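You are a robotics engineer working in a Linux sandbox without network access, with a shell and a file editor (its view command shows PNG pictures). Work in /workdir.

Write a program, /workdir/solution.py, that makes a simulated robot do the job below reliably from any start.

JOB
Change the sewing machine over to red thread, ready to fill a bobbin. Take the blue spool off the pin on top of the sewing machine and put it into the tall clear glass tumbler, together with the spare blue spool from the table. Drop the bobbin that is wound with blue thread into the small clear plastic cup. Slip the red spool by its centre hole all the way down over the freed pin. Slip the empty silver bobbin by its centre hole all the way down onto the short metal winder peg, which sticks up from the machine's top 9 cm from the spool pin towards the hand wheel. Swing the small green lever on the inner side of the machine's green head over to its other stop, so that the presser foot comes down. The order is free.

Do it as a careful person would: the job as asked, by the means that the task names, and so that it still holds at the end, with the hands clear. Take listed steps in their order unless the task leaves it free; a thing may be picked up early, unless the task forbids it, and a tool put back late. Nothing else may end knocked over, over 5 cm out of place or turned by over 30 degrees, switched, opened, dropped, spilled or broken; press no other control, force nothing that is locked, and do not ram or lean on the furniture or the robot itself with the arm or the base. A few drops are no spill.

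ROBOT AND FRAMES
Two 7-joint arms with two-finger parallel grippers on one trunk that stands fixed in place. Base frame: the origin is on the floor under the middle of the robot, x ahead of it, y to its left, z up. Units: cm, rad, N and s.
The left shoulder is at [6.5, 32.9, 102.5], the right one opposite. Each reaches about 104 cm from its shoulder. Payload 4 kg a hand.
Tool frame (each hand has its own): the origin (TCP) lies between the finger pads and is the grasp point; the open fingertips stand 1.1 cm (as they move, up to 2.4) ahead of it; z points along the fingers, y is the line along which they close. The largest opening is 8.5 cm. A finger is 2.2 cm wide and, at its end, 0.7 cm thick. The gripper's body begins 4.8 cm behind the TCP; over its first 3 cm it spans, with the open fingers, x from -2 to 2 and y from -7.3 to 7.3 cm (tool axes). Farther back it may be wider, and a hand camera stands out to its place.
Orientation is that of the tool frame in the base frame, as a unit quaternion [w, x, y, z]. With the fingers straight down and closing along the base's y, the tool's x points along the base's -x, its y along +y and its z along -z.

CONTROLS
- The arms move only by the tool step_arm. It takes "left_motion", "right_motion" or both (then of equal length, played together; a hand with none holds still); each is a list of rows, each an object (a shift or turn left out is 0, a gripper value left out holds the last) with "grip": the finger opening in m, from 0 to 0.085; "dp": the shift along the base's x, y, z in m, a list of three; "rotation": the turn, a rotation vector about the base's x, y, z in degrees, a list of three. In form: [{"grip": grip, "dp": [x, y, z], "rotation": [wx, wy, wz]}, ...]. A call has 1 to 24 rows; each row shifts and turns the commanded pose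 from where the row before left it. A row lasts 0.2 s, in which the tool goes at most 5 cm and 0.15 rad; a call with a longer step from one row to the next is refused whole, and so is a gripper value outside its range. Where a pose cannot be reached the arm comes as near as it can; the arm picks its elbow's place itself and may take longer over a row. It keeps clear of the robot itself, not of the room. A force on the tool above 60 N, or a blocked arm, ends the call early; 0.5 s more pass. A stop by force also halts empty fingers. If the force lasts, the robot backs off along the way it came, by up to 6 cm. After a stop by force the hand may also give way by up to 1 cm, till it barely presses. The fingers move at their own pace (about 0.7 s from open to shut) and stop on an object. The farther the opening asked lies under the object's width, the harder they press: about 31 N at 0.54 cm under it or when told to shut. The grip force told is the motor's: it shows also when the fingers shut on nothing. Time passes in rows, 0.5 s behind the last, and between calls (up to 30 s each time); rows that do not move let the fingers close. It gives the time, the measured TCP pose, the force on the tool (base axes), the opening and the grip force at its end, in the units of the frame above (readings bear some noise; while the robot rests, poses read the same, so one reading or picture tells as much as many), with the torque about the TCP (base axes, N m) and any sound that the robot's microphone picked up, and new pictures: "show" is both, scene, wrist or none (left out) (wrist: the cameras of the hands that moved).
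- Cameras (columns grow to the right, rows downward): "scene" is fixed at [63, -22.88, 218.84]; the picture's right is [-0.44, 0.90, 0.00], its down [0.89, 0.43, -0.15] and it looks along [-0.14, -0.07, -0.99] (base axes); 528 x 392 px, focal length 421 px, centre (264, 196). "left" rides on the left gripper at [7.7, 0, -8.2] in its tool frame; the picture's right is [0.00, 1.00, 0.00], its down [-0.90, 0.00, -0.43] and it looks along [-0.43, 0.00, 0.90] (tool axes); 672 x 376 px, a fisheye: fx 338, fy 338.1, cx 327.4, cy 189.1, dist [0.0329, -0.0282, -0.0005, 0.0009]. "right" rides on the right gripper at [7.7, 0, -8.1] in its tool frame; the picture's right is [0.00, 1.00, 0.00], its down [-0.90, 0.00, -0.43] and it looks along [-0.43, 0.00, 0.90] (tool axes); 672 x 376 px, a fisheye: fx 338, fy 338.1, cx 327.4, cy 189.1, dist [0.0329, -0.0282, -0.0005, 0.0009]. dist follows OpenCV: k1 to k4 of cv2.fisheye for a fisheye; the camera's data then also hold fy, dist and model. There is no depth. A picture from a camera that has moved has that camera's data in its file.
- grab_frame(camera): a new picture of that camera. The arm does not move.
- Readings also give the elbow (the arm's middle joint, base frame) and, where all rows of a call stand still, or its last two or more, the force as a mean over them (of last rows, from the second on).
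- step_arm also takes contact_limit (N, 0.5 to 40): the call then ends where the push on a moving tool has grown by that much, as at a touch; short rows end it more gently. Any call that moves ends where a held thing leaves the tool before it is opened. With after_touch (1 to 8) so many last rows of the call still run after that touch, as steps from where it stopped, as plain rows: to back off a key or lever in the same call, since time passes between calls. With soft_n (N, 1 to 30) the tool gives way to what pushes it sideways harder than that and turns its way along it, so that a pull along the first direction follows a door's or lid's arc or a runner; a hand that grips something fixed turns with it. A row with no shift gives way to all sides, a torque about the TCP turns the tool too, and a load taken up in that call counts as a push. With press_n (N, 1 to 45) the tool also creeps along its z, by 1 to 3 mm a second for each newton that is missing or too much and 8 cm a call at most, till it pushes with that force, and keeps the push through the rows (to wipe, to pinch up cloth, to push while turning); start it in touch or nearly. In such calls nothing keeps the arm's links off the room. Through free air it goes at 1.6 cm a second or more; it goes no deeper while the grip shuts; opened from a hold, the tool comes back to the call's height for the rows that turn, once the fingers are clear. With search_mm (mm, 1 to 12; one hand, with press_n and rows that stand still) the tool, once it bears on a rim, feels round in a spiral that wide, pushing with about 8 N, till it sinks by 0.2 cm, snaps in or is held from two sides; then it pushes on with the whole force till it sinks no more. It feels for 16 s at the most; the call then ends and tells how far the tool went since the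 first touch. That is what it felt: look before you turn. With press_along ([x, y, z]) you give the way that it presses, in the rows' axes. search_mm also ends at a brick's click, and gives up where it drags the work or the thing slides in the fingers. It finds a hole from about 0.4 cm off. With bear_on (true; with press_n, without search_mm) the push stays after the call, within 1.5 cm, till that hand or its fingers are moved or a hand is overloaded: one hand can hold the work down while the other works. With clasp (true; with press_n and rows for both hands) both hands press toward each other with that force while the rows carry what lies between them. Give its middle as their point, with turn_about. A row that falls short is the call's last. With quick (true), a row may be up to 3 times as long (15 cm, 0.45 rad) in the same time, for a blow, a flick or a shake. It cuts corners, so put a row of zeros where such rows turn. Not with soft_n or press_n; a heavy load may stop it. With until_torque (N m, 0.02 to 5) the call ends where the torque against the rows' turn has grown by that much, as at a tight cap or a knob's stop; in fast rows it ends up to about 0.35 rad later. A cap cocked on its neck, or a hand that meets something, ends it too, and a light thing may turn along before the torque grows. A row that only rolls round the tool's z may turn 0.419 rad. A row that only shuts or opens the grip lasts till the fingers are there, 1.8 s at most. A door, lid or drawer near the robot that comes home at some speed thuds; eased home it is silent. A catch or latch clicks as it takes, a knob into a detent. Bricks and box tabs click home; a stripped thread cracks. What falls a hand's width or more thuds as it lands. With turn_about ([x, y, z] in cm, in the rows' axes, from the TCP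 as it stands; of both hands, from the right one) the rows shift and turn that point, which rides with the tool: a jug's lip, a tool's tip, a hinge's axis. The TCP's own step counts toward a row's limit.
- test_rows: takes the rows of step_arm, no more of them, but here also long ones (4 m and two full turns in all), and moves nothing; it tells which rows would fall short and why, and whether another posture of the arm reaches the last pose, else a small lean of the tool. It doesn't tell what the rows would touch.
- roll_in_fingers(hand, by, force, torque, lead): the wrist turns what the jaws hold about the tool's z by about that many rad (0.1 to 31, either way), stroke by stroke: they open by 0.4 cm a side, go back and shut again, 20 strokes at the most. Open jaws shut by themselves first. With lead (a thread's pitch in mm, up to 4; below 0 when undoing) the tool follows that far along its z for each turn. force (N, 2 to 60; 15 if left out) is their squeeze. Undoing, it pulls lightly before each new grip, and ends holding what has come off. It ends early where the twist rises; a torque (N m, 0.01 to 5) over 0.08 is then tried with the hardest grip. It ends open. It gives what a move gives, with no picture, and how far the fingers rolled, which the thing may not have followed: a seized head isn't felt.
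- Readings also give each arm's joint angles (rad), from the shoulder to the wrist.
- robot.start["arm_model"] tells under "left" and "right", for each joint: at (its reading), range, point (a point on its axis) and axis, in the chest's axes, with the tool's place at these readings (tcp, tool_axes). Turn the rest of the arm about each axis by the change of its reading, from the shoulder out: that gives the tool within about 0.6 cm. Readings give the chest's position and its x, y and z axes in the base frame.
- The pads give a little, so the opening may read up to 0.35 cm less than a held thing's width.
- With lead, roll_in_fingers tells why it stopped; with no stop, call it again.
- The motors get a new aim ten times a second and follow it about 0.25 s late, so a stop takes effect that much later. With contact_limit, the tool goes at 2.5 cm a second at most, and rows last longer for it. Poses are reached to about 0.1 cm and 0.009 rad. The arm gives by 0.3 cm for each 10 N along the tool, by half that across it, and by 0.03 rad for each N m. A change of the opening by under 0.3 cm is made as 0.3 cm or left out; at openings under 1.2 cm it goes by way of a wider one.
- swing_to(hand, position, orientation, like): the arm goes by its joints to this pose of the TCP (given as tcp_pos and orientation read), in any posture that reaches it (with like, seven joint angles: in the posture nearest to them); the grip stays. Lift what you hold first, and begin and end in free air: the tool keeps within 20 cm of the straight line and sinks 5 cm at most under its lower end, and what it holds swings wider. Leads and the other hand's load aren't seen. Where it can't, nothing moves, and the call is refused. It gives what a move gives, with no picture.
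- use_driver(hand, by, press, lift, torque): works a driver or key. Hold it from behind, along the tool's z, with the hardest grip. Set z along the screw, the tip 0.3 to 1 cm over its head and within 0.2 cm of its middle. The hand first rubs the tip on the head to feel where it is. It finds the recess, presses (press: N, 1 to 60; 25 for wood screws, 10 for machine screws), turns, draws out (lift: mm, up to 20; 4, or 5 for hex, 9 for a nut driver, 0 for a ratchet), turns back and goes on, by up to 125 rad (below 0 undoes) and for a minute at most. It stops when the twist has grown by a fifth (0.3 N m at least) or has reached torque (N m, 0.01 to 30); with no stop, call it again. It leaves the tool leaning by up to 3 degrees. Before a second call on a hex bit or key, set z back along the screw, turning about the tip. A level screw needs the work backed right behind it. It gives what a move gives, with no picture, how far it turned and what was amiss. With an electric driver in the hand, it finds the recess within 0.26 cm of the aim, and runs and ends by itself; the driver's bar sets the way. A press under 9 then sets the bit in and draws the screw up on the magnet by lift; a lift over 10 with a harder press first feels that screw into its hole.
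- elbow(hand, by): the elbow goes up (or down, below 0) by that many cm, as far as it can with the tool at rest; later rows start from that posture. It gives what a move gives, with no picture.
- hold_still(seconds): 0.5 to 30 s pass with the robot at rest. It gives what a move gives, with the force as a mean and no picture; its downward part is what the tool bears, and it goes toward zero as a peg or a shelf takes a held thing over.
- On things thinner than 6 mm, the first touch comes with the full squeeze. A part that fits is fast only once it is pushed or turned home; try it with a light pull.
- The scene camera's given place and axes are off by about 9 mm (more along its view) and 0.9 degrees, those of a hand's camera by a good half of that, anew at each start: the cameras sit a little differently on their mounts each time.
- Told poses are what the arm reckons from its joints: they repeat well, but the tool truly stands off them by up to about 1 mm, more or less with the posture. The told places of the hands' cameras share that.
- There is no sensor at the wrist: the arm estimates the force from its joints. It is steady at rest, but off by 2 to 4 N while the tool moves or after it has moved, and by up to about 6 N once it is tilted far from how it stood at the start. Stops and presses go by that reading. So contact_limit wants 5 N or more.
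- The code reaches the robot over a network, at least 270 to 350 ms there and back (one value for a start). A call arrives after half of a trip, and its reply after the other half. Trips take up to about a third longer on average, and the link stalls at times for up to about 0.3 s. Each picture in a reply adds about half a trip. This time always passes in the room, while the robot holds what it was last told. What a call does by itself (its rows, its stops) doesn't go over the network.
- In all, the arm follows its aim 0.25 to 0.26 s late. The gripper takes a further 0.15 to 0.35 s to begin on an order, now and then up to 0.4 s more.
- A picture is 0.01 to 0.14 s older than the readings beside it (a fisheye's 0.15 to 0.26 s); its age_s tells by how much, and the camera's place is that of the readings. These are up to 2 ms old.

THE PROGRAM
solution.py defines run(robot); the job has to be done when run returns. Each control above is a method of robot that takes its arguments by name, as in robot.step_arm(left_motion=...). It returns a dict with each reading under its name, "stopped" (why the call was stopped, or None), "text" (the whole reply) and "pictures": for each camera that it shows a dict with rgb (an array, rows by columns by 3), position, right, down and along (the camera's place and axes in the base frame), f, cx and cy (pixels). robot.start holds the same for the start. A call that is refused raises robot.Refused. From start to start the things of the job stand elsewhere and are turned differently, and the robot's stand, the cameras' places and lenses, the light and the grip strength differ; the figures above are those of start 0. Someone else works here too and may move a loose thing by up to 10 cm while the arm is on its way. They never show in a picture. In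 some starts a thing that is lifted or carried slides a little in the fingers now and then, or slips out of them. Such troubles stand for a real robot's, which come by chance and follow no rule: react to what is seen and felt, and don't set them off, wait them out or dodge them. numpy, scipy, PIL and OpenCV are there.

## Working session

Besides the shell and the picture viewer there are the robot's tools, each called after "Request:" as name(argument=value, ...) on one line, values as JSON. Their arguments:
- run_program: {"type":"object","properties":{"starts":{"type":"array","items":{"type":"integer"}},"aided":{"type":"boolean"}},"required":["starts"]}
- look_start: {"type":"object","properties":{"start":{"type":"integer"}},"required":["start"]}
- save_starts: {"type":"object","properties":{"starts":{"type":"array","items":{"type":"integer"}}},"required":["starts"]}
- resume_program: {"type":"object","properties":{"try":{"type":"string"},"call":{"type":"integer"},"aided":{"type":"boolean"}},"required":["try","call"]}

Start 0 reads:
t: 0.0
left_tcp_pos: [37.38, 33.51, 112.9]
left_orientation: [0.0, 0.0, 1.0, 0.0]
left_wrist_force: [0.0, 0.0, 0.0]
left_torque: [0.0, 0.0, 0.0]
left_opening: 8.51
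left_gripper_force: 0.0
left_joint angles: [1.7, -0.346, 1.297, 1.621, 0.333, 1.614, 2.738]
left_elbow: [8.81, 46.39, 142.32]
right_tcp_pos: [17.35, -65.2, 112.94]
right_orientation: [-0.001, -0.001, 1.0, 0.0]
right_wrist_force: [0.0, 0.0, 0.0]
right_torque: [0.0, 0.0, 0.0]
right_opening: 8.51
right_gripper_force: 0.1
right_joint angles: [-1.635, 0.084, -0.442, 1.513, 0.037, 1.553, -1.946]
right_elbow: [5.22, -36.2, 144.4]
chest position: [0.01, -0.01, 102.49]
chest axes: [[1.0, 0.0, 0.0], [0.0, 1.0, 0.0], [0.0, 0.0, 1.0]]
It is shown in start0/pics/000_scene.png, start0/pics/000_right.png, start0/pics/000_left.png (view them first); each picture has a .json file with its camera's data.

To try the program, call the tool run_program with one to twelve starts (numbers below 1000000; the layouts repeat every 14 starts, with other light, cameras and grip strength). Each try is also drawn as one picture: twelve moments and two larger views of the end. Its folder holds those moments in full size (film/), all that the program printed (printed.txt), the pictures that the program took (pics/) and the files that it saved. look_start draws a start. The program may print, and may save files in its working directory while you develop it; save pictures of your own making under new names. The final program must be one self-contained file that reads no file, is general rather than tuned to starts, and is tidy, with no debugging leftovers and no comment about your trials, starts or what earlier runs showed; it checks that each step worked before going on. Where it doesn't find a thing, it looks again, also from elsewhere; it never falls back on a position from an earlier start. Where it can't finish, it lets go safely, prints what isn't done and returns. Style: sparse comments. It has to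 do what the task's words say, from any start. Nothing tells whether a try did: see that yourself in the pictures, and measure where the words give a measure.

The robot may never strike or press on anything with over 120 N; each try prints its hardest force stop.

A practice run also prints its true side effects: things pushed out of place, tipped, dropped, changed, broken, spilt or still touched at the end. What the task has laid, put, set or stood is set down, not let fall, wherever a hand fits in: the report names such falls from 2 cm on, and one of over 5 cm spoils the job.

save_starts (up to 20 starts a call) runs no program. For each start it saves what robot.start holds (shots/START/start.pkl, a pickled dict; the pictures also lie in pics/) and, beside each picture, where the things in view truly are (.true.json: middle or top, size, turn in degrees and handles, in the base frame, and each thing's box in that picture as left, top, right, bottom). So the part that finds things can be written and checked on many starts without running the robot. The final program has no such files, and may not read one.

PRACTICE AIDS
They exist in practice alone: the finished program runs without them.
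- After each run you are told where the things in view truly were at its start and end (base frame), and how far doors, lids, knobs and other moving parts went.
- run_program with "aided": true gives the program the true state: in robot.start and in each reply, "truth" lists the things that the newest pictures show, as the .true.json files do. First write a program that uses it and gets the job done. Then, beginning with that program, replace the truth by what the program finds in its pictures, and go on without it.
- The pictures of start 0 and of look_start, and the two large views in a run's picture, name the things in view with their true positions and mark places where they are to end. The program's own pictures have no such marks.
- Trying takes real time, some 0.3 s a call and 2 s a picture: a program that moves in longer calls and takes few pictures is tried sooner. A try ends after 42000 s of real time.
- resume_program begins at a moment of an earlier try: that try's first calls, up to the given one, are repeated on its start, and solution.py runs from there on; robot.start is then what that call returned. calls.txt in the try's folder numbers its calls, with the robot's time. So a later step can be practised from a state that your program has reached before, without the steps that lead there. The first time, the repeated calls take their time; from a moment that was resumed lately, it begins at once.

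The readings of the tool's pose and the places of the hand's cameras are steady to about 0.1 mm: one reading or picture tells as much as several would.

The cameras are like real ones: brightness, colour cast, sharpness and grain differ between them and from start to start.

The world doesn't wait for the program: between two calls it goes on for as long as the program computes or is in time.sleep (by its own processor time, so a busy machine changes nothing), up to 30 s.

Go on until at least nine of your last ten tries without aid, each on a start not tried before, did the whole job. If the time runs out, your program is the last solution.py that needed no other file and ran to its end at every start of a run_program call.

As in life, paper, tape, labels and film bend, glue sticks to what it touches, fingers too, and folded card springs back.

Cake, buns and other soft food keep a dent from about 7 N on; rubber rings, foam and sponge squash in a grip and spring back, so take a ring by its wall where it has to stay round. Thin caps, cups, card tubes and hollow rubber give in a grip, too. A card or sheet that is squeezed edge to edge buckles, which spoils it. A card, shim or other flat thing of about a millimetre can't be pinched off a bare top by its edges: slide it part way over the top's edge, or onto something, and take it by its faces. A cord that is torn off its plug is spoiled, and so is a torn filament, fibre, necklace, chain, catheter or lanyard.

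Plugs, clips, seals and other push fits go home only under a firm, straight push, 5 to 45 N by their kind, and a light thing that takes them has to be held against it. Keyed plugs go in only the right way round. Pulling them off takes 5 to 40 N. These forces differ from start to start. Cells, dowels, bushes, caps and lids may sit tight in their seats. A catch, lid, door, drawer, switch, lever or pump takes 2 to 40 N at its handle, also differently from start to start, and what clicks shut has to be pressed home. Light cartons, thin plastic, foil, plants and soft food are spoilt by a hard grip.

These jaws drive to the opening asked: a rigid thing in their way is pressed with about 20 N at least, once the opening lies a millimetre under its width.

```bash
cd /workdir; ls -laR . | head -50; cat start0/pics/*.json; nproc; free -g; python3 -c "import cv2, scipy, numpy; print(cv2.__version__, scipy.__version__, numpy.__version__)"; pip list 2>/dev/null
```

```text
.:
total 16
drwxr-xr-x  4 agent agent 4096 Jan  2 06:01 .
drwxr-xr-x 22 root  root  4096 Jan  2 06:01 ..
drwxr-xr-x  2 agent agent 4096 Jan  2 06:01 pics
drwxr-xr-x  3 agent agent 4096 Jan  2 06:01 start0

./pics:
total 8
drwxr-xr-x 2 agent agent 4096 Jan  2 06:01 .
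drwxr-xr-x 4 agent agent 4096 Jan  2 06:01 ..

./start0:
total 12
drwxr-xr-x 3 agent agent 4096 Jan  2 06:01 .
drwxr-xr-x 4 agent agent 4096 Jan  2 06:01 ..
drwxr-xr-x 2 agent agent 4096 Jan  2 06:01 pics

./start0/pics:
total 1084
drwxr-xr-x 2 agent agent   4096 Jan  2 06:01 .
drwxr-xr-x 3 agent agent   4096 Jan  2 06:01 ..
-rw-r--r-- 1 agent agent    271 Jan  1  1970 000_left.json
-rw-r--r-- 1 agent agent 357442 Jan  1  1970 000_left.png
-rw-r--r-- 1 agent agent    270 Jan  1  1970 000_right.json
-rw-r--r-- 1 agent agent 363158 Jan  1  1970 000_right.png
-rw-r--r-- 1 agent agent    196 Jan  1  1970 000_scene.json
-rw-r--r-- 1 agent agent 362064 Jan  1  1970 000_scene.png
{"position": [29.54, 33.67, 121.09], "right": [0.0017, 1.0, 0.0007], "down": [0.9029, -0.0018, 0.4299], "along": [0.4299, -0.0001, -0.9029], "f": 338.0, "cx": 327.4, "cy": 189.1, "fy": 338.1, "dist": [0.0329, -0.0282, -0.0005, 0.0009], "model": "fisheye", "age_s": 0.213}{"position": [9.63, -65.32, 121.18], "right": [0.0006, 1.0, -0.0001], "down": [0.9033, -0.0005, 0.429], "along": [0.4289, -0.0003, -0.9033], "f": 338.0, "cx": 327.4, "cy": 189.1, "fy": 338.1, "dist": [0.0329, -0.0282, -0.0005, 0.0009], "model": "fisheye", "age_s": 0.19}{"position": [63.0, -22.88, 218.84], "right": [-0.4354, 0.9002, 0.0], "down": [0.8899, 0.4304, -0.1512], "along": [-0.1361, -0.0658, -0.9885], "f": 420.8, "cx": 264.0, "cy": 196.0, "age_s": 0.107}2
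               total        used        free      shared  buff/cache   available
Mem:               3           0           3           0           0           3
Swap:              0           0           0
4.12.0 1.16.1 2.3.5
```

View /workdir/start0/pics/000_scene.png

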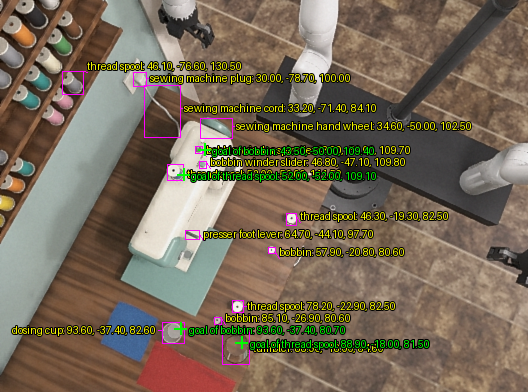

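View /workdir/start0/pics/000_left.png

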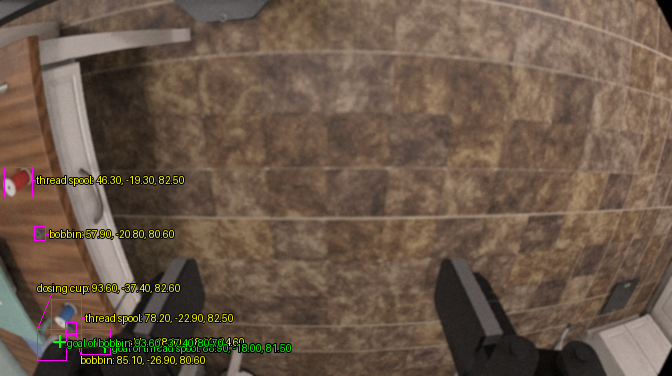

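View /workdir/start0/pics/000_right.png

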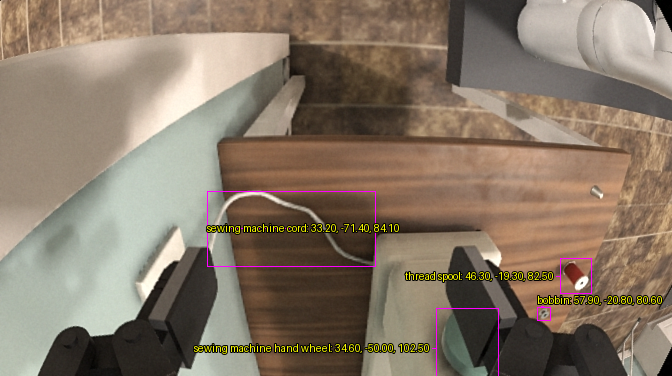

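Request:
save_starts(starts=[0,1,2,3,4,5,6,7,8,9,10,11,12,13,14,15,16,17,18,19])

```text
shots/0: start.pkl, pics/000_scene.true.json, pics/000_right.true.json, pics/000_left.true.json
shots/1: start.pkl, pics/000_scene.true.json, pics/000_right.true.json, pics/000_left.true.json
shots/2: start.pkl, pics/000_scene.true.json, pics/000_right.true.json, pics/000_left.true.json
shots/3: start.pkl, pics/000_scene.true.json, pics/000_right.true.json, pics/000_left.true.json
shots/4: start.pkl, pics/000_scene.true.json, pics/000_right.true.json, pics/000_left.true.json
shots/5: start.pkl, pics/000_scene.true.json, pics/000_right.true.json, pics/000_left.true.json
shots/6: start.pkl, pics/000_scene.true.json, pics/000_right.true.json, pics/000_left.true.json
shots/7: start.pkl, pics/000_scene.true.json, pics/000_right.true.json, pics/000_left.true.json
shots/8: start.pkl, pics/000_scene.true.json, pics/000_right.true.json, pics/000_left.true.json
shots/9: start.pkl, pics/000_scene.true.json, pics/000_right.true.json, pics/000_left.true.json
shots/10: start.pkl, pics/000_scene.true.json, pics/000_right.true.json, pics/000_left.true.json
shots/11: start.pkl, pics/000_scene.true.json, pics/000_right.true.json, pics/000_left.true.json
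shots/12: start.pkl, pics/000_scene.true.json, pics/000_right.true.json, pics/000_left.true.json
shots/13: start.pkl, pics/000_scene.true.json, pics/000_right.true.json, pics/000_left.true.json
shots/14: start.pkl, pics/000_scene.true.json, pics/000_right.true.json, pics/000_left.true.json
shots/15: start.pkl, pics/000_scene.true.json, pics/000_right.true.json, pics/000_left.true.json
shots/16: start.pkl, pics/000_scene.true.json, pics/000_right.true.json, pics/000_left.true.json
shots/17: start.pkl, pics/000_scene.true.json, pics/000_right.true.json, pics/000_left.true.json
shots/18: start.pkl, pics/000_scene.true.json, pics/000_right.true.json, pics/000_left.true.json
shots/19: start.pkl, pics/000_scene.true.json, pics/000_right.true.json, pics/000_left.true.json
```

```bash
cd /workdir; ls shots/0 shots/0/pics; cat shots/0/pics/000_scene.true.json; echo; python3 -c "
import pickle
d=pickle.load(open('shots/0/start.pkl','rb'))
for k,v in d.items():
    if k=='pictures':
        for c,p in v.items(): print(c,{a:(b if a!='rgb' else b.shape) for a,b in p.items()})
    else: print(repr(k),v)
"
```

```text
shots/0:
pics
start.pkl

shots/0/pics:
000_left.json
000_left.png
000_left.true.json
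000_right.json
000_right.png
000_right.true.json
000_scene.json
000_scene.png
000_scene.true.json
{"time_s": 0.0, "things": [{"name": "thread spool", "centre": [52.0, -52.0, 111.5], "size": [3.1, 2.7, 5.0], "yaw": 90.0, "tilt": 0, "foot_top_z": [109.0, 114.0], "box": [167, 164, 183, 180]}, {"name": "tumbler", "centre": [88.9, -18.0, 84.6], "size": [8.0, 7.8, 9.2], "yaw": 84.0, "tilt": 0, "foot_top_z": [80.0, 89.2], "box": [222, 332, 249, 364]}, {"name": "thread spool", "centre": [78.2, -22.9, 82.5], "size": [3.1, 2.7, 5.0], "yaw": -9.0, "tilt": 0, "foot_top_z": [80.0, 85.0], "box": [232, 300, 243, 312]}, {"name": "bobbin", "centre": [85.1, -26.9, 80.6], "size": [2.1, 1.8, 1.2], "yaw": -78.0, "tilt": 0, "foot_top_z": [80.0, 81.1], "box": [214, 317, 221, 324]}, {"name": "dosing cup", "centre": [93.6, -37.4, 82.6], "size": [6.0, 5.8, 5.2], "yaw": -104.0, "tilt": 0, "foot_top_z": [80.0, 85.2], "box": [162, 322, 184, 343]}, {"name": "thread spool", "centre": [46.3, -19.3, 82.5], "size": [3.1, 2.7, 5.0], "yaw": 103.0, "tilt": 0, "foot_top_z": [80.0, 85.0], "box": [286, 213, 296, 225]}, {"name": "spool pin", "top": [52.0, -52.0, 109.1], "size": [3.2, 3.2], "yaw": 180.0}, {"name": "bobbin", "centre": [57.9, -20.8, 80.6], "size": [2.1, 1.8, 1.2], "yaw": 95.0, "tilt": 0, "foot_top_z": [80.0, 81.1], "box": [268, 247, 275, 253]}, {"name": "bobbin winder", "top": [43.5, -50.0, 109.4], "size": [2.2, 2.2], "yaw": 180.0}, {"name": "presser foot lever", "centre": [64.7, -44.1, 97.7], "handles": [[64.5, -41.7, 98.6]], "moves": "turns", "axis": [1.0, 0.0, 0.0], "pivot": [65.0, -46.0, 97.0], "now": 50.0, "shut_open": [0.0, 50.0], "box": [185, 230, 199, 239]}, {"name": "sewing machine plug", "centre": [30.0, -78.7, 100.0], "size": [2.8, 3.2, 4.5], "yaw": -180.0, "tilt": 90, "foot_top_z": [98.4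, 101.6], "box": [133, 72, 146, 86]}, {"name": "sewing machine hand wheel", "centre": [34.6, -50.0, 102.5], "handles": [[34.5, -50.0, 102.5]], "moves": "turns", "axis": [-1.0, 0.0, 0.0], "pivot": [36.0, -50.0, 102.5], "now": -0.0, "shut_open": [0.0, 360.0], "box": [200, 118, 232, 138]}, {"name": "bobbin winder spindle", "centre": [43.5, -50.0, 109.7], "moves": "turns", "axis": [0.0, 0.0, 1.0], "pivot": [43.5, -50.0, 110.0], "now": 0.0, "shut_open": [0.0, 360.0], "box": [195, 146, 202, 153]}, {"name": "sewing machine cord", "centre": [33.2, -71.4, 84.1], "corners": [[29.7, -78.1, 84.3], [29.7, -78.3, 86.4], [41.2, -59.0, 81.5], [41.0, -58.5, 82.0]], "top_z": 97.0, "box": [144, 85, 180, 137]}, {"name": "bobbin winder slider", "centre": [46.8, -47.1, 109.8], "handles": [[46.8, -47.1, 110.0]], "moves": "slides", "axis": [-1.0, 0.0, 0.0], "now": 0.0, "shut_open": [0.0, 2.0], "box": [199, 161, 206, 168]}, {"name": "thread spool", "centre": [46.1, -76.6, 130.5], "size": [3.1, 2.7, 5.0], "yaw": -169.0, "tilt": 0, "foot_top_z": [128.0, 133.0], "box": [62, 71, 83, 94]}]}
'stopped' None
'text' t: 0.0
left_tcp_pos: [37.38, 33.51, 112.9]
left_orientation: [0.0, 0.0, 1.0, 0.0]
left_wrist_force: [0.0, 0.0, 0.0]
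left_torque: [0.0, 0.0, 0.0]
left_opening: 8.51
left_gripper_force: 0.0
left_joint angles: [1.7, -0.346, 1.297, 1.621, 0.333, 1.614, 2.738]
left_elbow: [8.81, 46.39, 142.32]
right_tcp_pos: [17.35, -65.2, 112.94]
right_orientation: [-0.001, -0.001, 1.0, 0.0]
right_wrist_force: [0.0, 0.0, 0.0]
right_torque: [0.0, 0.0, 0.0]
right_opening: 8.51
right_gripper_force: 0.1
right_joint angles: [-1.635, 0.084, -0.442, 1.513, 0.037, 1.553, -1.946]
right_elbow: [5.22, -36.2, 144.4]
chest position: [0.01, -0.01, 102.49]
chest axes: [[1.0, 0.0, 0.0], [0.0, 1.0, 0.0], [0.0, 0.0, 1.0]]
't' 0.0
'left_tcp_pos' [37.38, 33.51, 112.9]
'left_orientation' [0.0, 0.0, 1.0, 0.0]
'left_wrist_force' [0.0, 0.0, 0.0]
'left_torque' [0.0, 0.0, 0.0]
'left_opening' 8.51
'left_gripper_force' 0.0
'left_joint angles' [1.7, -0.346, 1.297, 1.621, 0.333, 1.614, 2.738]
'left_elbow' [8.81, 46.39, 142.32]
'right_tcp_pos' [17.35, -65.2, 112.94]
'right_orientation' [-0.001, -0.001, 1.0, 0.0]
'right_wrist_force' [0.0, 0.0, 0.0]
'right_torque' [0.0, 0.0, 0.0]
'right_opening' 8.51
'right_gripper_force' 0.1
'right_joint angles' [-1.635, 0.084, -0.442, 1.513, 0.037, 1.553, -1.946]
'right_elbow' [5.22, -36.2, 144.4]
'chest position' [0.01, -0.01, 102.49]
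'chest axes' [[1.0, 0.0, 0.0], [0.0, 1.0, 0.0], [0.0, 0.0, 1.0]]
scene {'position': array([ 63.  , -22.88, 218.84]), 'right': array([-0.4354,  0.9002,  0.    ]), 'down': array([ 0.8899,  0.4304, -0.1512]), 'along': array([-0.1361, -0.0658, -0.9885]), 'f': 420.8, 'cx': 264.0, 'cy': 196.0, 'age_s': 0.107, 'rgb': (392, 528, 3)}
right {'position': array([  9.63, -65.32, 121.18]), 'right': array([ 6.e-04,  1.e+00, -1.e-04]), 'down': array([ 9.033e-01, -5.000e-04,  4.290e-01]), 'along': array([ 4.289e-01, -3.000e-04, -9.033e-01]), 'f': 338.0, 'cx': 327.4, 'cy': 189.1, 'fy': 338.1, 'dist': array([ 0.0329, -0.0282, -0.0005,  0.0009]), 'model': 'fisheye', 'age_s': 0.19, 'rgb': (376, 672, 3)}
left {'position': array([ 29.54,  33.67, 121.09]), 'right': array([1.7e-03, 1.0e+00, 7.0e-04]), 'down': array([ 0.9029, -0.0018,  0.4299]), 'along': array([ 4.299e-01, -1.000e-04, -9.029e-01]), 'f': 338.0, 'cx': 327.4, 'cy': 189.1, 'fy': 338.1, 'dist': array([ 0.0329, -0.0282, -0.0005,  0.0009]), 'model': 'fisheye', 'age_s': 0.213, 'rgb': (376, 672, 3)}
'arm_model' {'left': {'at': [1.6996, -0.34558, 1.29748, 1.62124, 0.33266, 1.6146, 2.7386], 'range': [[-3.05433, 3.05433], [-2.19911, 2.19911], [-3.05433, 3.05433], [0.03491, 2.53073], [-3.05433, 3.05433], [-2.04204, 2.04204], [-3.05433, 3.05433]], 'point': [[6.0, 33.0, -12.84], [6.53, 32.93, 0.0], [8.08, 39.92, 19.79], [8.75, 46.43, 39.8], [27.66, 37.71, 40.92], [37.39, 33.55, 41.38], [37.38, 33.53, 24.64]], 'axis': [[0.0, 0.0, -1.0], [0.9917, -0.1284, 0.0], [0.0435, 0.336, 0.9409], [0.384, 0.8638, -0.3262], [0.9189, -0.392, 0.0438], [0.3923, 0.9198, 0.0001], [0.0, 0.0001, -1.0]], 'slides': [False, False, False, False, False, False, False], 'tcp': [37.38, 33.53, 10.43], 'tool_axes': [[-1.0, 0.0002, 0.0], [0.0002, 1.0, 0.0001], [0.0, 0.0001, -1.0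]]}, 'right': {'at': [-1.6345, 0.08378, -0.44139, 1.51337, 0.037, 1.55264, -1.94674], 'range': [[-3.05433, 3.05433], [-2.19911, 2.19911], [-3.05433, 3.05433], [0.03491, 2.53073], [-3.05433, 3.05433], [-2.04204, 2.04204], [-3.05433, 3.05433]], 'point': [[6.0, -33.0, -12.84], [5.46, -32.97, 0.0], [4.72, -34.68, 20.96], [5.2, -36.2, 41.95], [13.46, -55.34, 41.59], [17.38, -65.19, 41.4], [17.37, -65.18, 24.65]], 'axis': [[0.0, 0.0, 1.0], [0.998, -0.0637, 0.0], [0.0053, 0.0834, -0.9965], [0.9294, 0.3673, 0.0357], [-0.3681, 0.9296, 0.0183], [0.9298, 0.3682, -0.0012], [0.0012, 0.0003, 1.0]], 'slides': [False, False, False, False, False, False, False], 'tcp': [17.36, -65.19, 10.45], 'tool_axes': [[-1.0, -0.0011, 0.0012], [-0.0011, 1.0, -0.0003], [-0.0012, -0.0003, -1.0]]}}
```

```bash
cd /workdir; mkdir -p dev; cat > dev/mont.py <<'E'
import pickle,numpy as np,cv2,json
ims=[]
for s in range(20):
    d=pickle.load(open(f'shots/{s}/start.pkl','rb'))
    im=d['pictures']['scene']['rgb'][:,:,::-1].copy()
    cv2.putText(im,str(s),(5,25),0,0.9,(0,255,255),2)
    ims.append(im)
    p=d['pictures']['scene']
    print('== start',s,'L',d['left_tcp_pos'],'R',d['right_tcp_pos'],'cam',p['position'],p['along'],p['f'],p['rgb'].shape,'chest',d['chest position'])
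    T=json.load(open(f'shots/{s}/pics/000_scene.true.json'))['things']
    for t in T:
        print('   ',t['name'],t.get('centre',t.get('top')),t.get('size',''),t.get('yaw',''),t.get('handles',''),t.get('pivot',''),t.get('axis',''),t.get('now',''),t.get('shut_open',''))
for k in range(0,20,6):
    g=ims[k:k+6]
    while len(g)<6:g.append(np.zeros_like(ims[0]))
    g=[cv2.resize(i,(528,392)) for i in g]
    cv2.imwrite(f'dev/m{k//6}.png',np.vstack([np.hstack(g[:3]),np.hstack(g[3:])]))
E
python3 dev/mont.py > dev/truth.txt; grep '==' dev/truth.txt; sed -n 1,75p dev/truth.txt
```

```text
== start 0 L [37.38, 33.51, 112.9] R [17.35, -65.2, 112.94] cam [ 63.   -22.88 218.84] [-0.1361 -0.0658 -0.9885] 420.8 (392, 528, 3) chest [0.01, -0.01, 102.49]
== start 1 L [37.36, 33.52, 112.95] R [37.33, -33.57, 112.94] cam [ 67.58  18.73 203.81] [-0.0751 -0.4174 -0.9056] 415.5 (392, 528, 3) chest [-0.01, 0.01, 102.47]
== start 2 L [37.42, 33.5, 113.0] R [16.4, -65.96, 112.88] cam [ 34.07  -5.74 215.43] [ 0.2174 -0.3379 -0.9157] 463.1 (392, 528, 3) chest [-0.01, -0.0, 102.47]
== start 3 L [37.36, 33.55, 112.9] R [6.2, -67.3, 112.96] cam [ 39.83 -13.52 222.99] [-0.0787 -0.44   -0.8945] 530.6 (392, 528, 3) chest [0.0, -0.0, 102.49]
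== start 4 L [37.38, 33.53, 112.93] R [16.37, -65.53, 112.92] cam [ 55.74  22.56 210.91] [-0.0621 -0.5552 -0.8294] 538.5 (392, 528, 3) chest [0.0, 0.0, 102.46]
== start 5 L [37.36, 33.61, 112.96] R [37.35, -33.47, 112.93] cam [ 22.68  -1.87 205.06] [ 0.398  -0.337  -0.8532] 472.4 (392, 528, 3) chest [-0.01, -0.01, 102.47]
== start 6 L [37.36, 33.57, 112.99] R [37.38, -33.45, 112.94] cam [ 79.6   -1.77 213.11] [-0.2361  0.1331 -0.9626] 451.5 (392, 528, 3) chest [0.01, 0.01, 102.49]
== start 7 L [16.36, 65.56, 112.95] R [37.41, -33.53, 112.93] cam [ 53.69  38.71 222.28] [-0.2162  0.2087 -0.9538] 538.5 (392, 528, 3) chest [0.01, -0.0, 102.48]
== start 8 L [37.39, 33.54, 112.92] R [6.19, -67.32, 112.92] cam [ 40.77 -28.81 225.75] [-0.1828 -0.3558 -0.9165] 518.1 (392, 528, 3) chest [-0.01, 0.01, 102.48]
== start 9 L [37.36, 33.57, 112.92] R [17.46, -65.53, 112.93] cam [ 59.78   6.08 217.12] [-0.0362 -0.4063 -0.913 ] 534.9 (392, 528, 3) chest [-0.0, 0.01, 102.46]
== start 10 L [37.35, 33.54, 112.95] R [37.45, -33.5, 112.92] cam [ 24.99  10.97 205.2 ] [ 0.3754 -0.1529 -0.9142] 420.3 (392, 528, 3) chest [-0.02, 0.01, 102.47]
== start 11 L [37.37, 33.54, 112.9] R [37.41, -33.56, 112.9] cam [ 45.52 -27.95 198.92] [ 0.1174  0.3086 -0.9439] 538.5 (392, 528, 3) chest [-0.01, -0.01, 102.48]
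== start 12 L [37.36, 33.51, 112.89] R [16.35, -65.57, 112.92] cam [ 37.7  -25.8  216.09] [ 0.0476 -0.1012 -0.9937] 506.0 (392, 528, 3) chest [0.0, 0.01, 102.47]
== start 13 L [37.36, 33.52, 112.93] R [49.88, -33.55, 112.93] cam [ 65.64 -12.75 202.87] [ 0.0527  0.041  -0.9978] 474.1 (392, 528, 3) chest [-0.0, 0.01, 102.5]
== start 14 L [37.4, 33.56, 112.97] R [17.43, -65.19, 112.91] cam [ 59.4   10.96 215.81] [-0.0614 -0.4232 -0.904 ] 538.5 (392, 528, 3) chest [0.0, -0.01, 102.46]
== start 15 L [37.34, 33.59, 112.85] R [37.37, -33.52, 112.9] cam [ 50.21 -38.77 202.98] [ 0.1616  0.1396 -0.9769] 538.5 (392, 528, 3) chest [-0.02, -0.01, 102.49]
== start 16 L [37.35, 33.66, 112.97] R [17.2, -66.16, 113.0] cam [ 15.73 -31.45 215.18] [ 0.3252 -0.0939 -0.941 ] 461.1 (392, 528, 3) chest [0.0, 0.01, 102.49]
== start 17 L [37.37, 33.53, 112.9] R [6.21, -67.29, 112.96] cam [ 25.62 -11.18 222.06] [ 0.0701 -0.4293 -0.9004] 491.3 (392, 528, 3) chest [-0.0, 0.0, 102.48]
== start 18 L [37.36, 33.54, 112.88] R [16.37, -65.57, 112.94] cam [ 48.42  14.34 213.57] [-0.0093 -0.4873 -0.8732] 538.5 (392, 528, 3) chest [0.01, 0.01, 102.49]
== start 19 L [37.39, 33.5, 112.97] R [37.37, -33.56, 112.91] cam [ 26.11  13.02 203.99] [ 0.362  -0.4712 -0.8043] 493.2 (392, 528, 3) chest [-0.0, -0.01, 102.46]
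== start 0 L [37.38, 33.51, 112.9] R [17.35, -65.2, 112.94] cam [ 63.   -22.88 218.84] [-0.1361 -0.0658 -0.9885] 420.8 (392, 528, 3) chest [0.01, -0.01, 102.49]
    thread spool [52.0, -52.0, 111.5] [3.1, 2.7, 5.0] 90.0     
    tumbler [88.9, -18.0, 84.6] [8.0, 7.8, 9.2] 84.0     
    thread spool [78.2, -22.9, 82.5] [3.1, 2.7, 5.0] -9.0     
    bobbin [85.1, -26.9, 80.6] [2.1, 1.8, 1.2] -78.0     
    dosing cup [93.6, -37.4, 82.6] [6.0, 5.8, 5.2] -104.0     
    thread spool [46.3, -19.3, 82.5] [3.1, 2.7, 5.0] 103.0     
    spool pin [52.0, -52.0, 109.1] [3.2, 3.2] 180.0     
    bobbin [57.9, -20.8, 80.6] [2.1, 1.8, 1.2] 95.0     
    bobbin winder [43.5, -50.0, 109.4] [2.2, 2.2] 180.0     
    presser foot lever [64.7, -44.1, 97.7]   [[64.5, -41.7, 98.6]] [65.0, -46.0, 97.0] [1.0, 0.0, 0.0] 50.0 [0.0, 50.0]
    sewing machine plug [30.0, -78.7, 100.0] [2.8, 3.2, 4.5] -180.0     
    sewing machine hand wheel [34.6, -50.0, 102.5]   [[34.5, -50.0, 102.5]] [36.0, -50.0, 102.5] [-1.0, 0.0, 0.0] -0.0 [0.0, 360.0]
    bobbin winder spindle [43.5, -50.0, 109.7]    [43.5, -50.0, 110.0] [0.0, 0.0, 1.0] 0.0 [0.0, 360.0]
    sewing machine cord [33.2, -71.4, 84.1]       
    bobbin winder slider [46.8, -47.1, 109.8]   [[46.8, -47.1, 110.0]]  [-1.0, 0.0, 0.0] 0.0 [0.0, 2.0]
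    thread spool [46.1, -76.6, 130.5] [3.1, 2.7, 5.0] -169.0     
== start 1 L [37.36, 33.52, 112.95] R [37.33, -33.57, 112.94] cam [ 67.58  18.73 203.81] [-0.0751 -0.4174 -0.9056] 415.5 (392, 528, 3) chest [-0.01, 0.01, 102.47]
    thread spool [80.6, -42.4, 111.5] [3.1, 2.7, 5.0] 135.0     
    tumbler [64.6, -8.3, 84.6] [8.0, 7.8, 9.2] 132.0     
    thread spool [78.8, -4.8, 82.5] [3.1, 2.7, 5.0] 161.0     
    bobbin [88.4, -3.5, 80.6] [2.1, 1.8, 1.2] 135.0     
    dosing cup [84.5, 3.5, 82.6] [6.0, 5.8, 5.2] 65.0     
    thread spool [54.7, -18.6, 82.5] [3.1, 2.7, 5.0] -88.0     
    spool pin [80.6, -42.4, 109.1] [3.2, 3.2] -135.0     
    bobbin [61.6, -15.8, 80.6] [2.1, 1.8, 1.2] -40.0     
    bobbin winder [73.2, -47.0, 109.4] [2.2, 2.2] -135.0     
    presser foot lever [84.0, -27.8, 97.7]   [[82.2, -26.3, 98.6]] [85.6, -29.0, 97.0] [0.71, 0.71, 0.0] 50.0 [0.0, 50.0]
    thimble [42.4, -35.4, 81.0] [1.9, 1.9, 2.1] 135.0     
    sewing machine speed dial [66.7, -42.0, 99.0]   [[66.1, -41.4, 99.0]] [67.5, -42.8, 99.0] [0.71, -0.71, 0.0] 55.0 [0.0, 110.0]
    sewing machine power switch [64.6, -44.1, 90.5]   [[64.3, -43.7, 90.2]] [65.4, -44.9, 91.0] [0.71, 0.71, 0.0] -0.0 [0.0, 50.0]
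    sewing machine hand wheel [66.9, -53.3, 102.5]   [[66.8, -53.4, 102.5]] [67.9, -52.3, 102.5] [-0.71, -0.71, 0.0] -0.0 [0.0, 360.0]
    bobbin winder slider [73.5, -42.6, 109.8]   [[73.5, -42.6, 110.0]]  [-0.71, -0.71, 0.0] 0.0 [0.0, 2.0]
    bobbin winder spindle [73.2, -47.0, 109.7]    [73.2, -47.0, 110.0] [0.0, 0.0, 1.0] 0.0 [0.0, 360.0]
== start 2 L [37.42, 33.5, 113.0] R [16.4, -65.96, 112.88] cam [ 34.07  -5.74 215.43] [ 0.2174 -0.3379 -0.9157] 463.1 (392, 528, 3) chest [-0.01, -0.0, 102.47]
    thread spool [66.5, -63.6, 111.5] [3.1, 2.7, 5.0] 135.0     
    tumbler [54.7, -28.3, 84.6] [8.0, 7.8, 9.2] -110.0     
    thread spool [65.9, -23.1, 82.5] [3.1, 2.7, 5.0] -90.0     
    bobbin [70.3, -25.0, 80.6] [2.1, 1.8, 1.2] -138.0     
    dosing cup [75.4, -14.3, 82.6] [6.0, 5.8, 5.2] 58.0     
    thread spool [40.0, -40.8, 82.5] [3.1, 2.7, 5.0] -164.0     
    spool pin [66.5, -63.6, 109.1] [3.2, 3.2] -135.0     
    bobbin [43.5, -35.4, 80.6] [2.1, 1.8, 1.2] -166.0     
    bobbin winder [59.0, -68.2, 109.4] [2.2, 2.2] -135.0     
    presser foot lever [69.9, -49.1, 97.7]   [[68.1, -47.5, 98.6]] [71.4, -50.2, 97.0] [0.71, 0.71, 0.0] 50.0 [0.0, 50.0]
    thimble [28.3, -56.6, 81.0] [1.9, 1.9, 2.1] 135.0     
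    sewing machine hand wheel [52.7, -74.6, 102.5]   [[52.7, -74.6, 102.5]] [53.7, -73.5, 102.5] [-0.71, -0.71, 0.0] -0.0 [0.0, 360.0]
    sewing machine speed dial [52.6, -63.2, 99.0]   [[52.0, -62.6, 99.0]] [53.4, -64.0, 99.0] [0.71, -0.71, 0.0] 55.0 [0.0, 110.0]
    sewing machine power switch [50.5, -65.3, 90.5]   [[50.1, -65.0, 90.2]] [51.3, -66.1, 91.0] [0.71, 0.71, 0.0] -0.0 [0.0, 50.0]
    bobbin winder spindle [59.0, -68.2, 109.7]    [59.0, -68.2, 110.0] [0.0, 0.0, 1.0] 0.0 [0.0, 360.0]
    bobbin winder slider [59.3, -63.9, 109.8]   [[59.3, -63.9, 110.0]]  [-0.71, -0.71, 0.0] 0.0 [0.0, 2.0]
== start 3 L [37.36, 33.55, 112.9] R [6.2, -67.3, 112.96] cam [ 39.83 -13.52 222.99] [-0.0787 -0.44   -0.8945] 530.6 (392, 528, 3) chest [0.0, -0.0, 102.49]
    thread spool [27.0, -87.0, 111.5] [3.1, 2.7, 5.0] 90.0     
    tumbler [39.8, -59.8, 84.6] [8.0, 7.8, 9.2] -176.0     
    thread spool [56.9, -56.0, 82.5] [3.1, 2.7, 5.0] -73.0     
    bobbin [63.3, -66.1, 80.6] [2.1, 1.8, 1.2] 96.0     
    dosing cup [65.4, -59.0, 82.6] [6.0, 5.8, 5.2] 169.0     
    thread spool [19.8, -51.7, 82.5] [3.1, 2.7, 5.0] 80.0     
    spool pin [27.0, -87.0, 109.1] [3.2, 3.2] 180.0     
    bobbin [36.2, -52.8, 80.6] [2.1, 1.8, 1.2] -55.0     
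    bobbin winder [18.5, -85.0, 109.4] [2.2, 2.2] 180.0     
    presser foot lever [39.7, -79.1, 97.7]   [[39.5, -76.7, 98.6]] [40.0, -81.0, 97.0] [1.0, 0.0, 0.0] 50.0 [0.0, 50.0]
    sewing machine speed dial [17.5, -76.9, 99.0]   [[17.5, -76.0, 99.0]] [17.5, -78.0, 99.0] [0.0, -1.0, 0.0] 55.0 [0.0, 110.0]
    sewing machine hand wheel [9.6, -85.0, 102.5]   [[9.5, -85.0, 102.5]] [11.0, -85.0, 102.5] [-1.0, 0.0, 0.0] -0.0 [0.0, 360.0]
    bobbin winder slider [21.8, -82.1, 109.8]   [[21.8, -82.1, 110.0]]  [-1.0, 0.0, 0.0] 0.0 [0.0, 2.0]
    bobbin winder spindle [18.5, -85.0, 109.7]    [18.5, -85.0, 110.0] [0.0, 0.0, 1.0] 0.0 [0.0, 360.0]
    sewing machine power switch [14.5, -76.9, 90.5]   [[14.5, -76.4, 90.2]] [14.5, -78.0, 91.0] [1.0, 0.0, 0.0] -0.0 [0.0, 50.0]
    thimble [5.0, -55.0, 81.0] [1.9, 1.9, 2.1] 90.0     
== start 4 L [37.38, 33.53, 112.93] R [16.37, -65.53, 112.92] cam [ 55.74  22.56 210.91] [-0.0621 -0.5552 -0.8294] 538.5 (392, 528, 3) chest [0.0, 0.0, 102.46]
    thread spool [47.0, -57.0, 111.5] [3.1, 2.7, 5.0] 90.0     
    tumbler [63.7, -22.8, 84.6] [8.0, 7.8, 9.2] 169.0     
    thread spool [72.0, -24.5, 82.5] [3.1, 2.7, 5.0] 80.0     
    bobbin [83.9, -26.7, 80.6] [2.1, 1.8, 1.2] -144.0     
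    dosing cup [88.2, -43.0, 82.6] [6.0, 5.8, 5.2] -64.0     
    thread spool [44.2, -22.6, 82.5] [3.1, 2.7, 5.0] -134.0     
```

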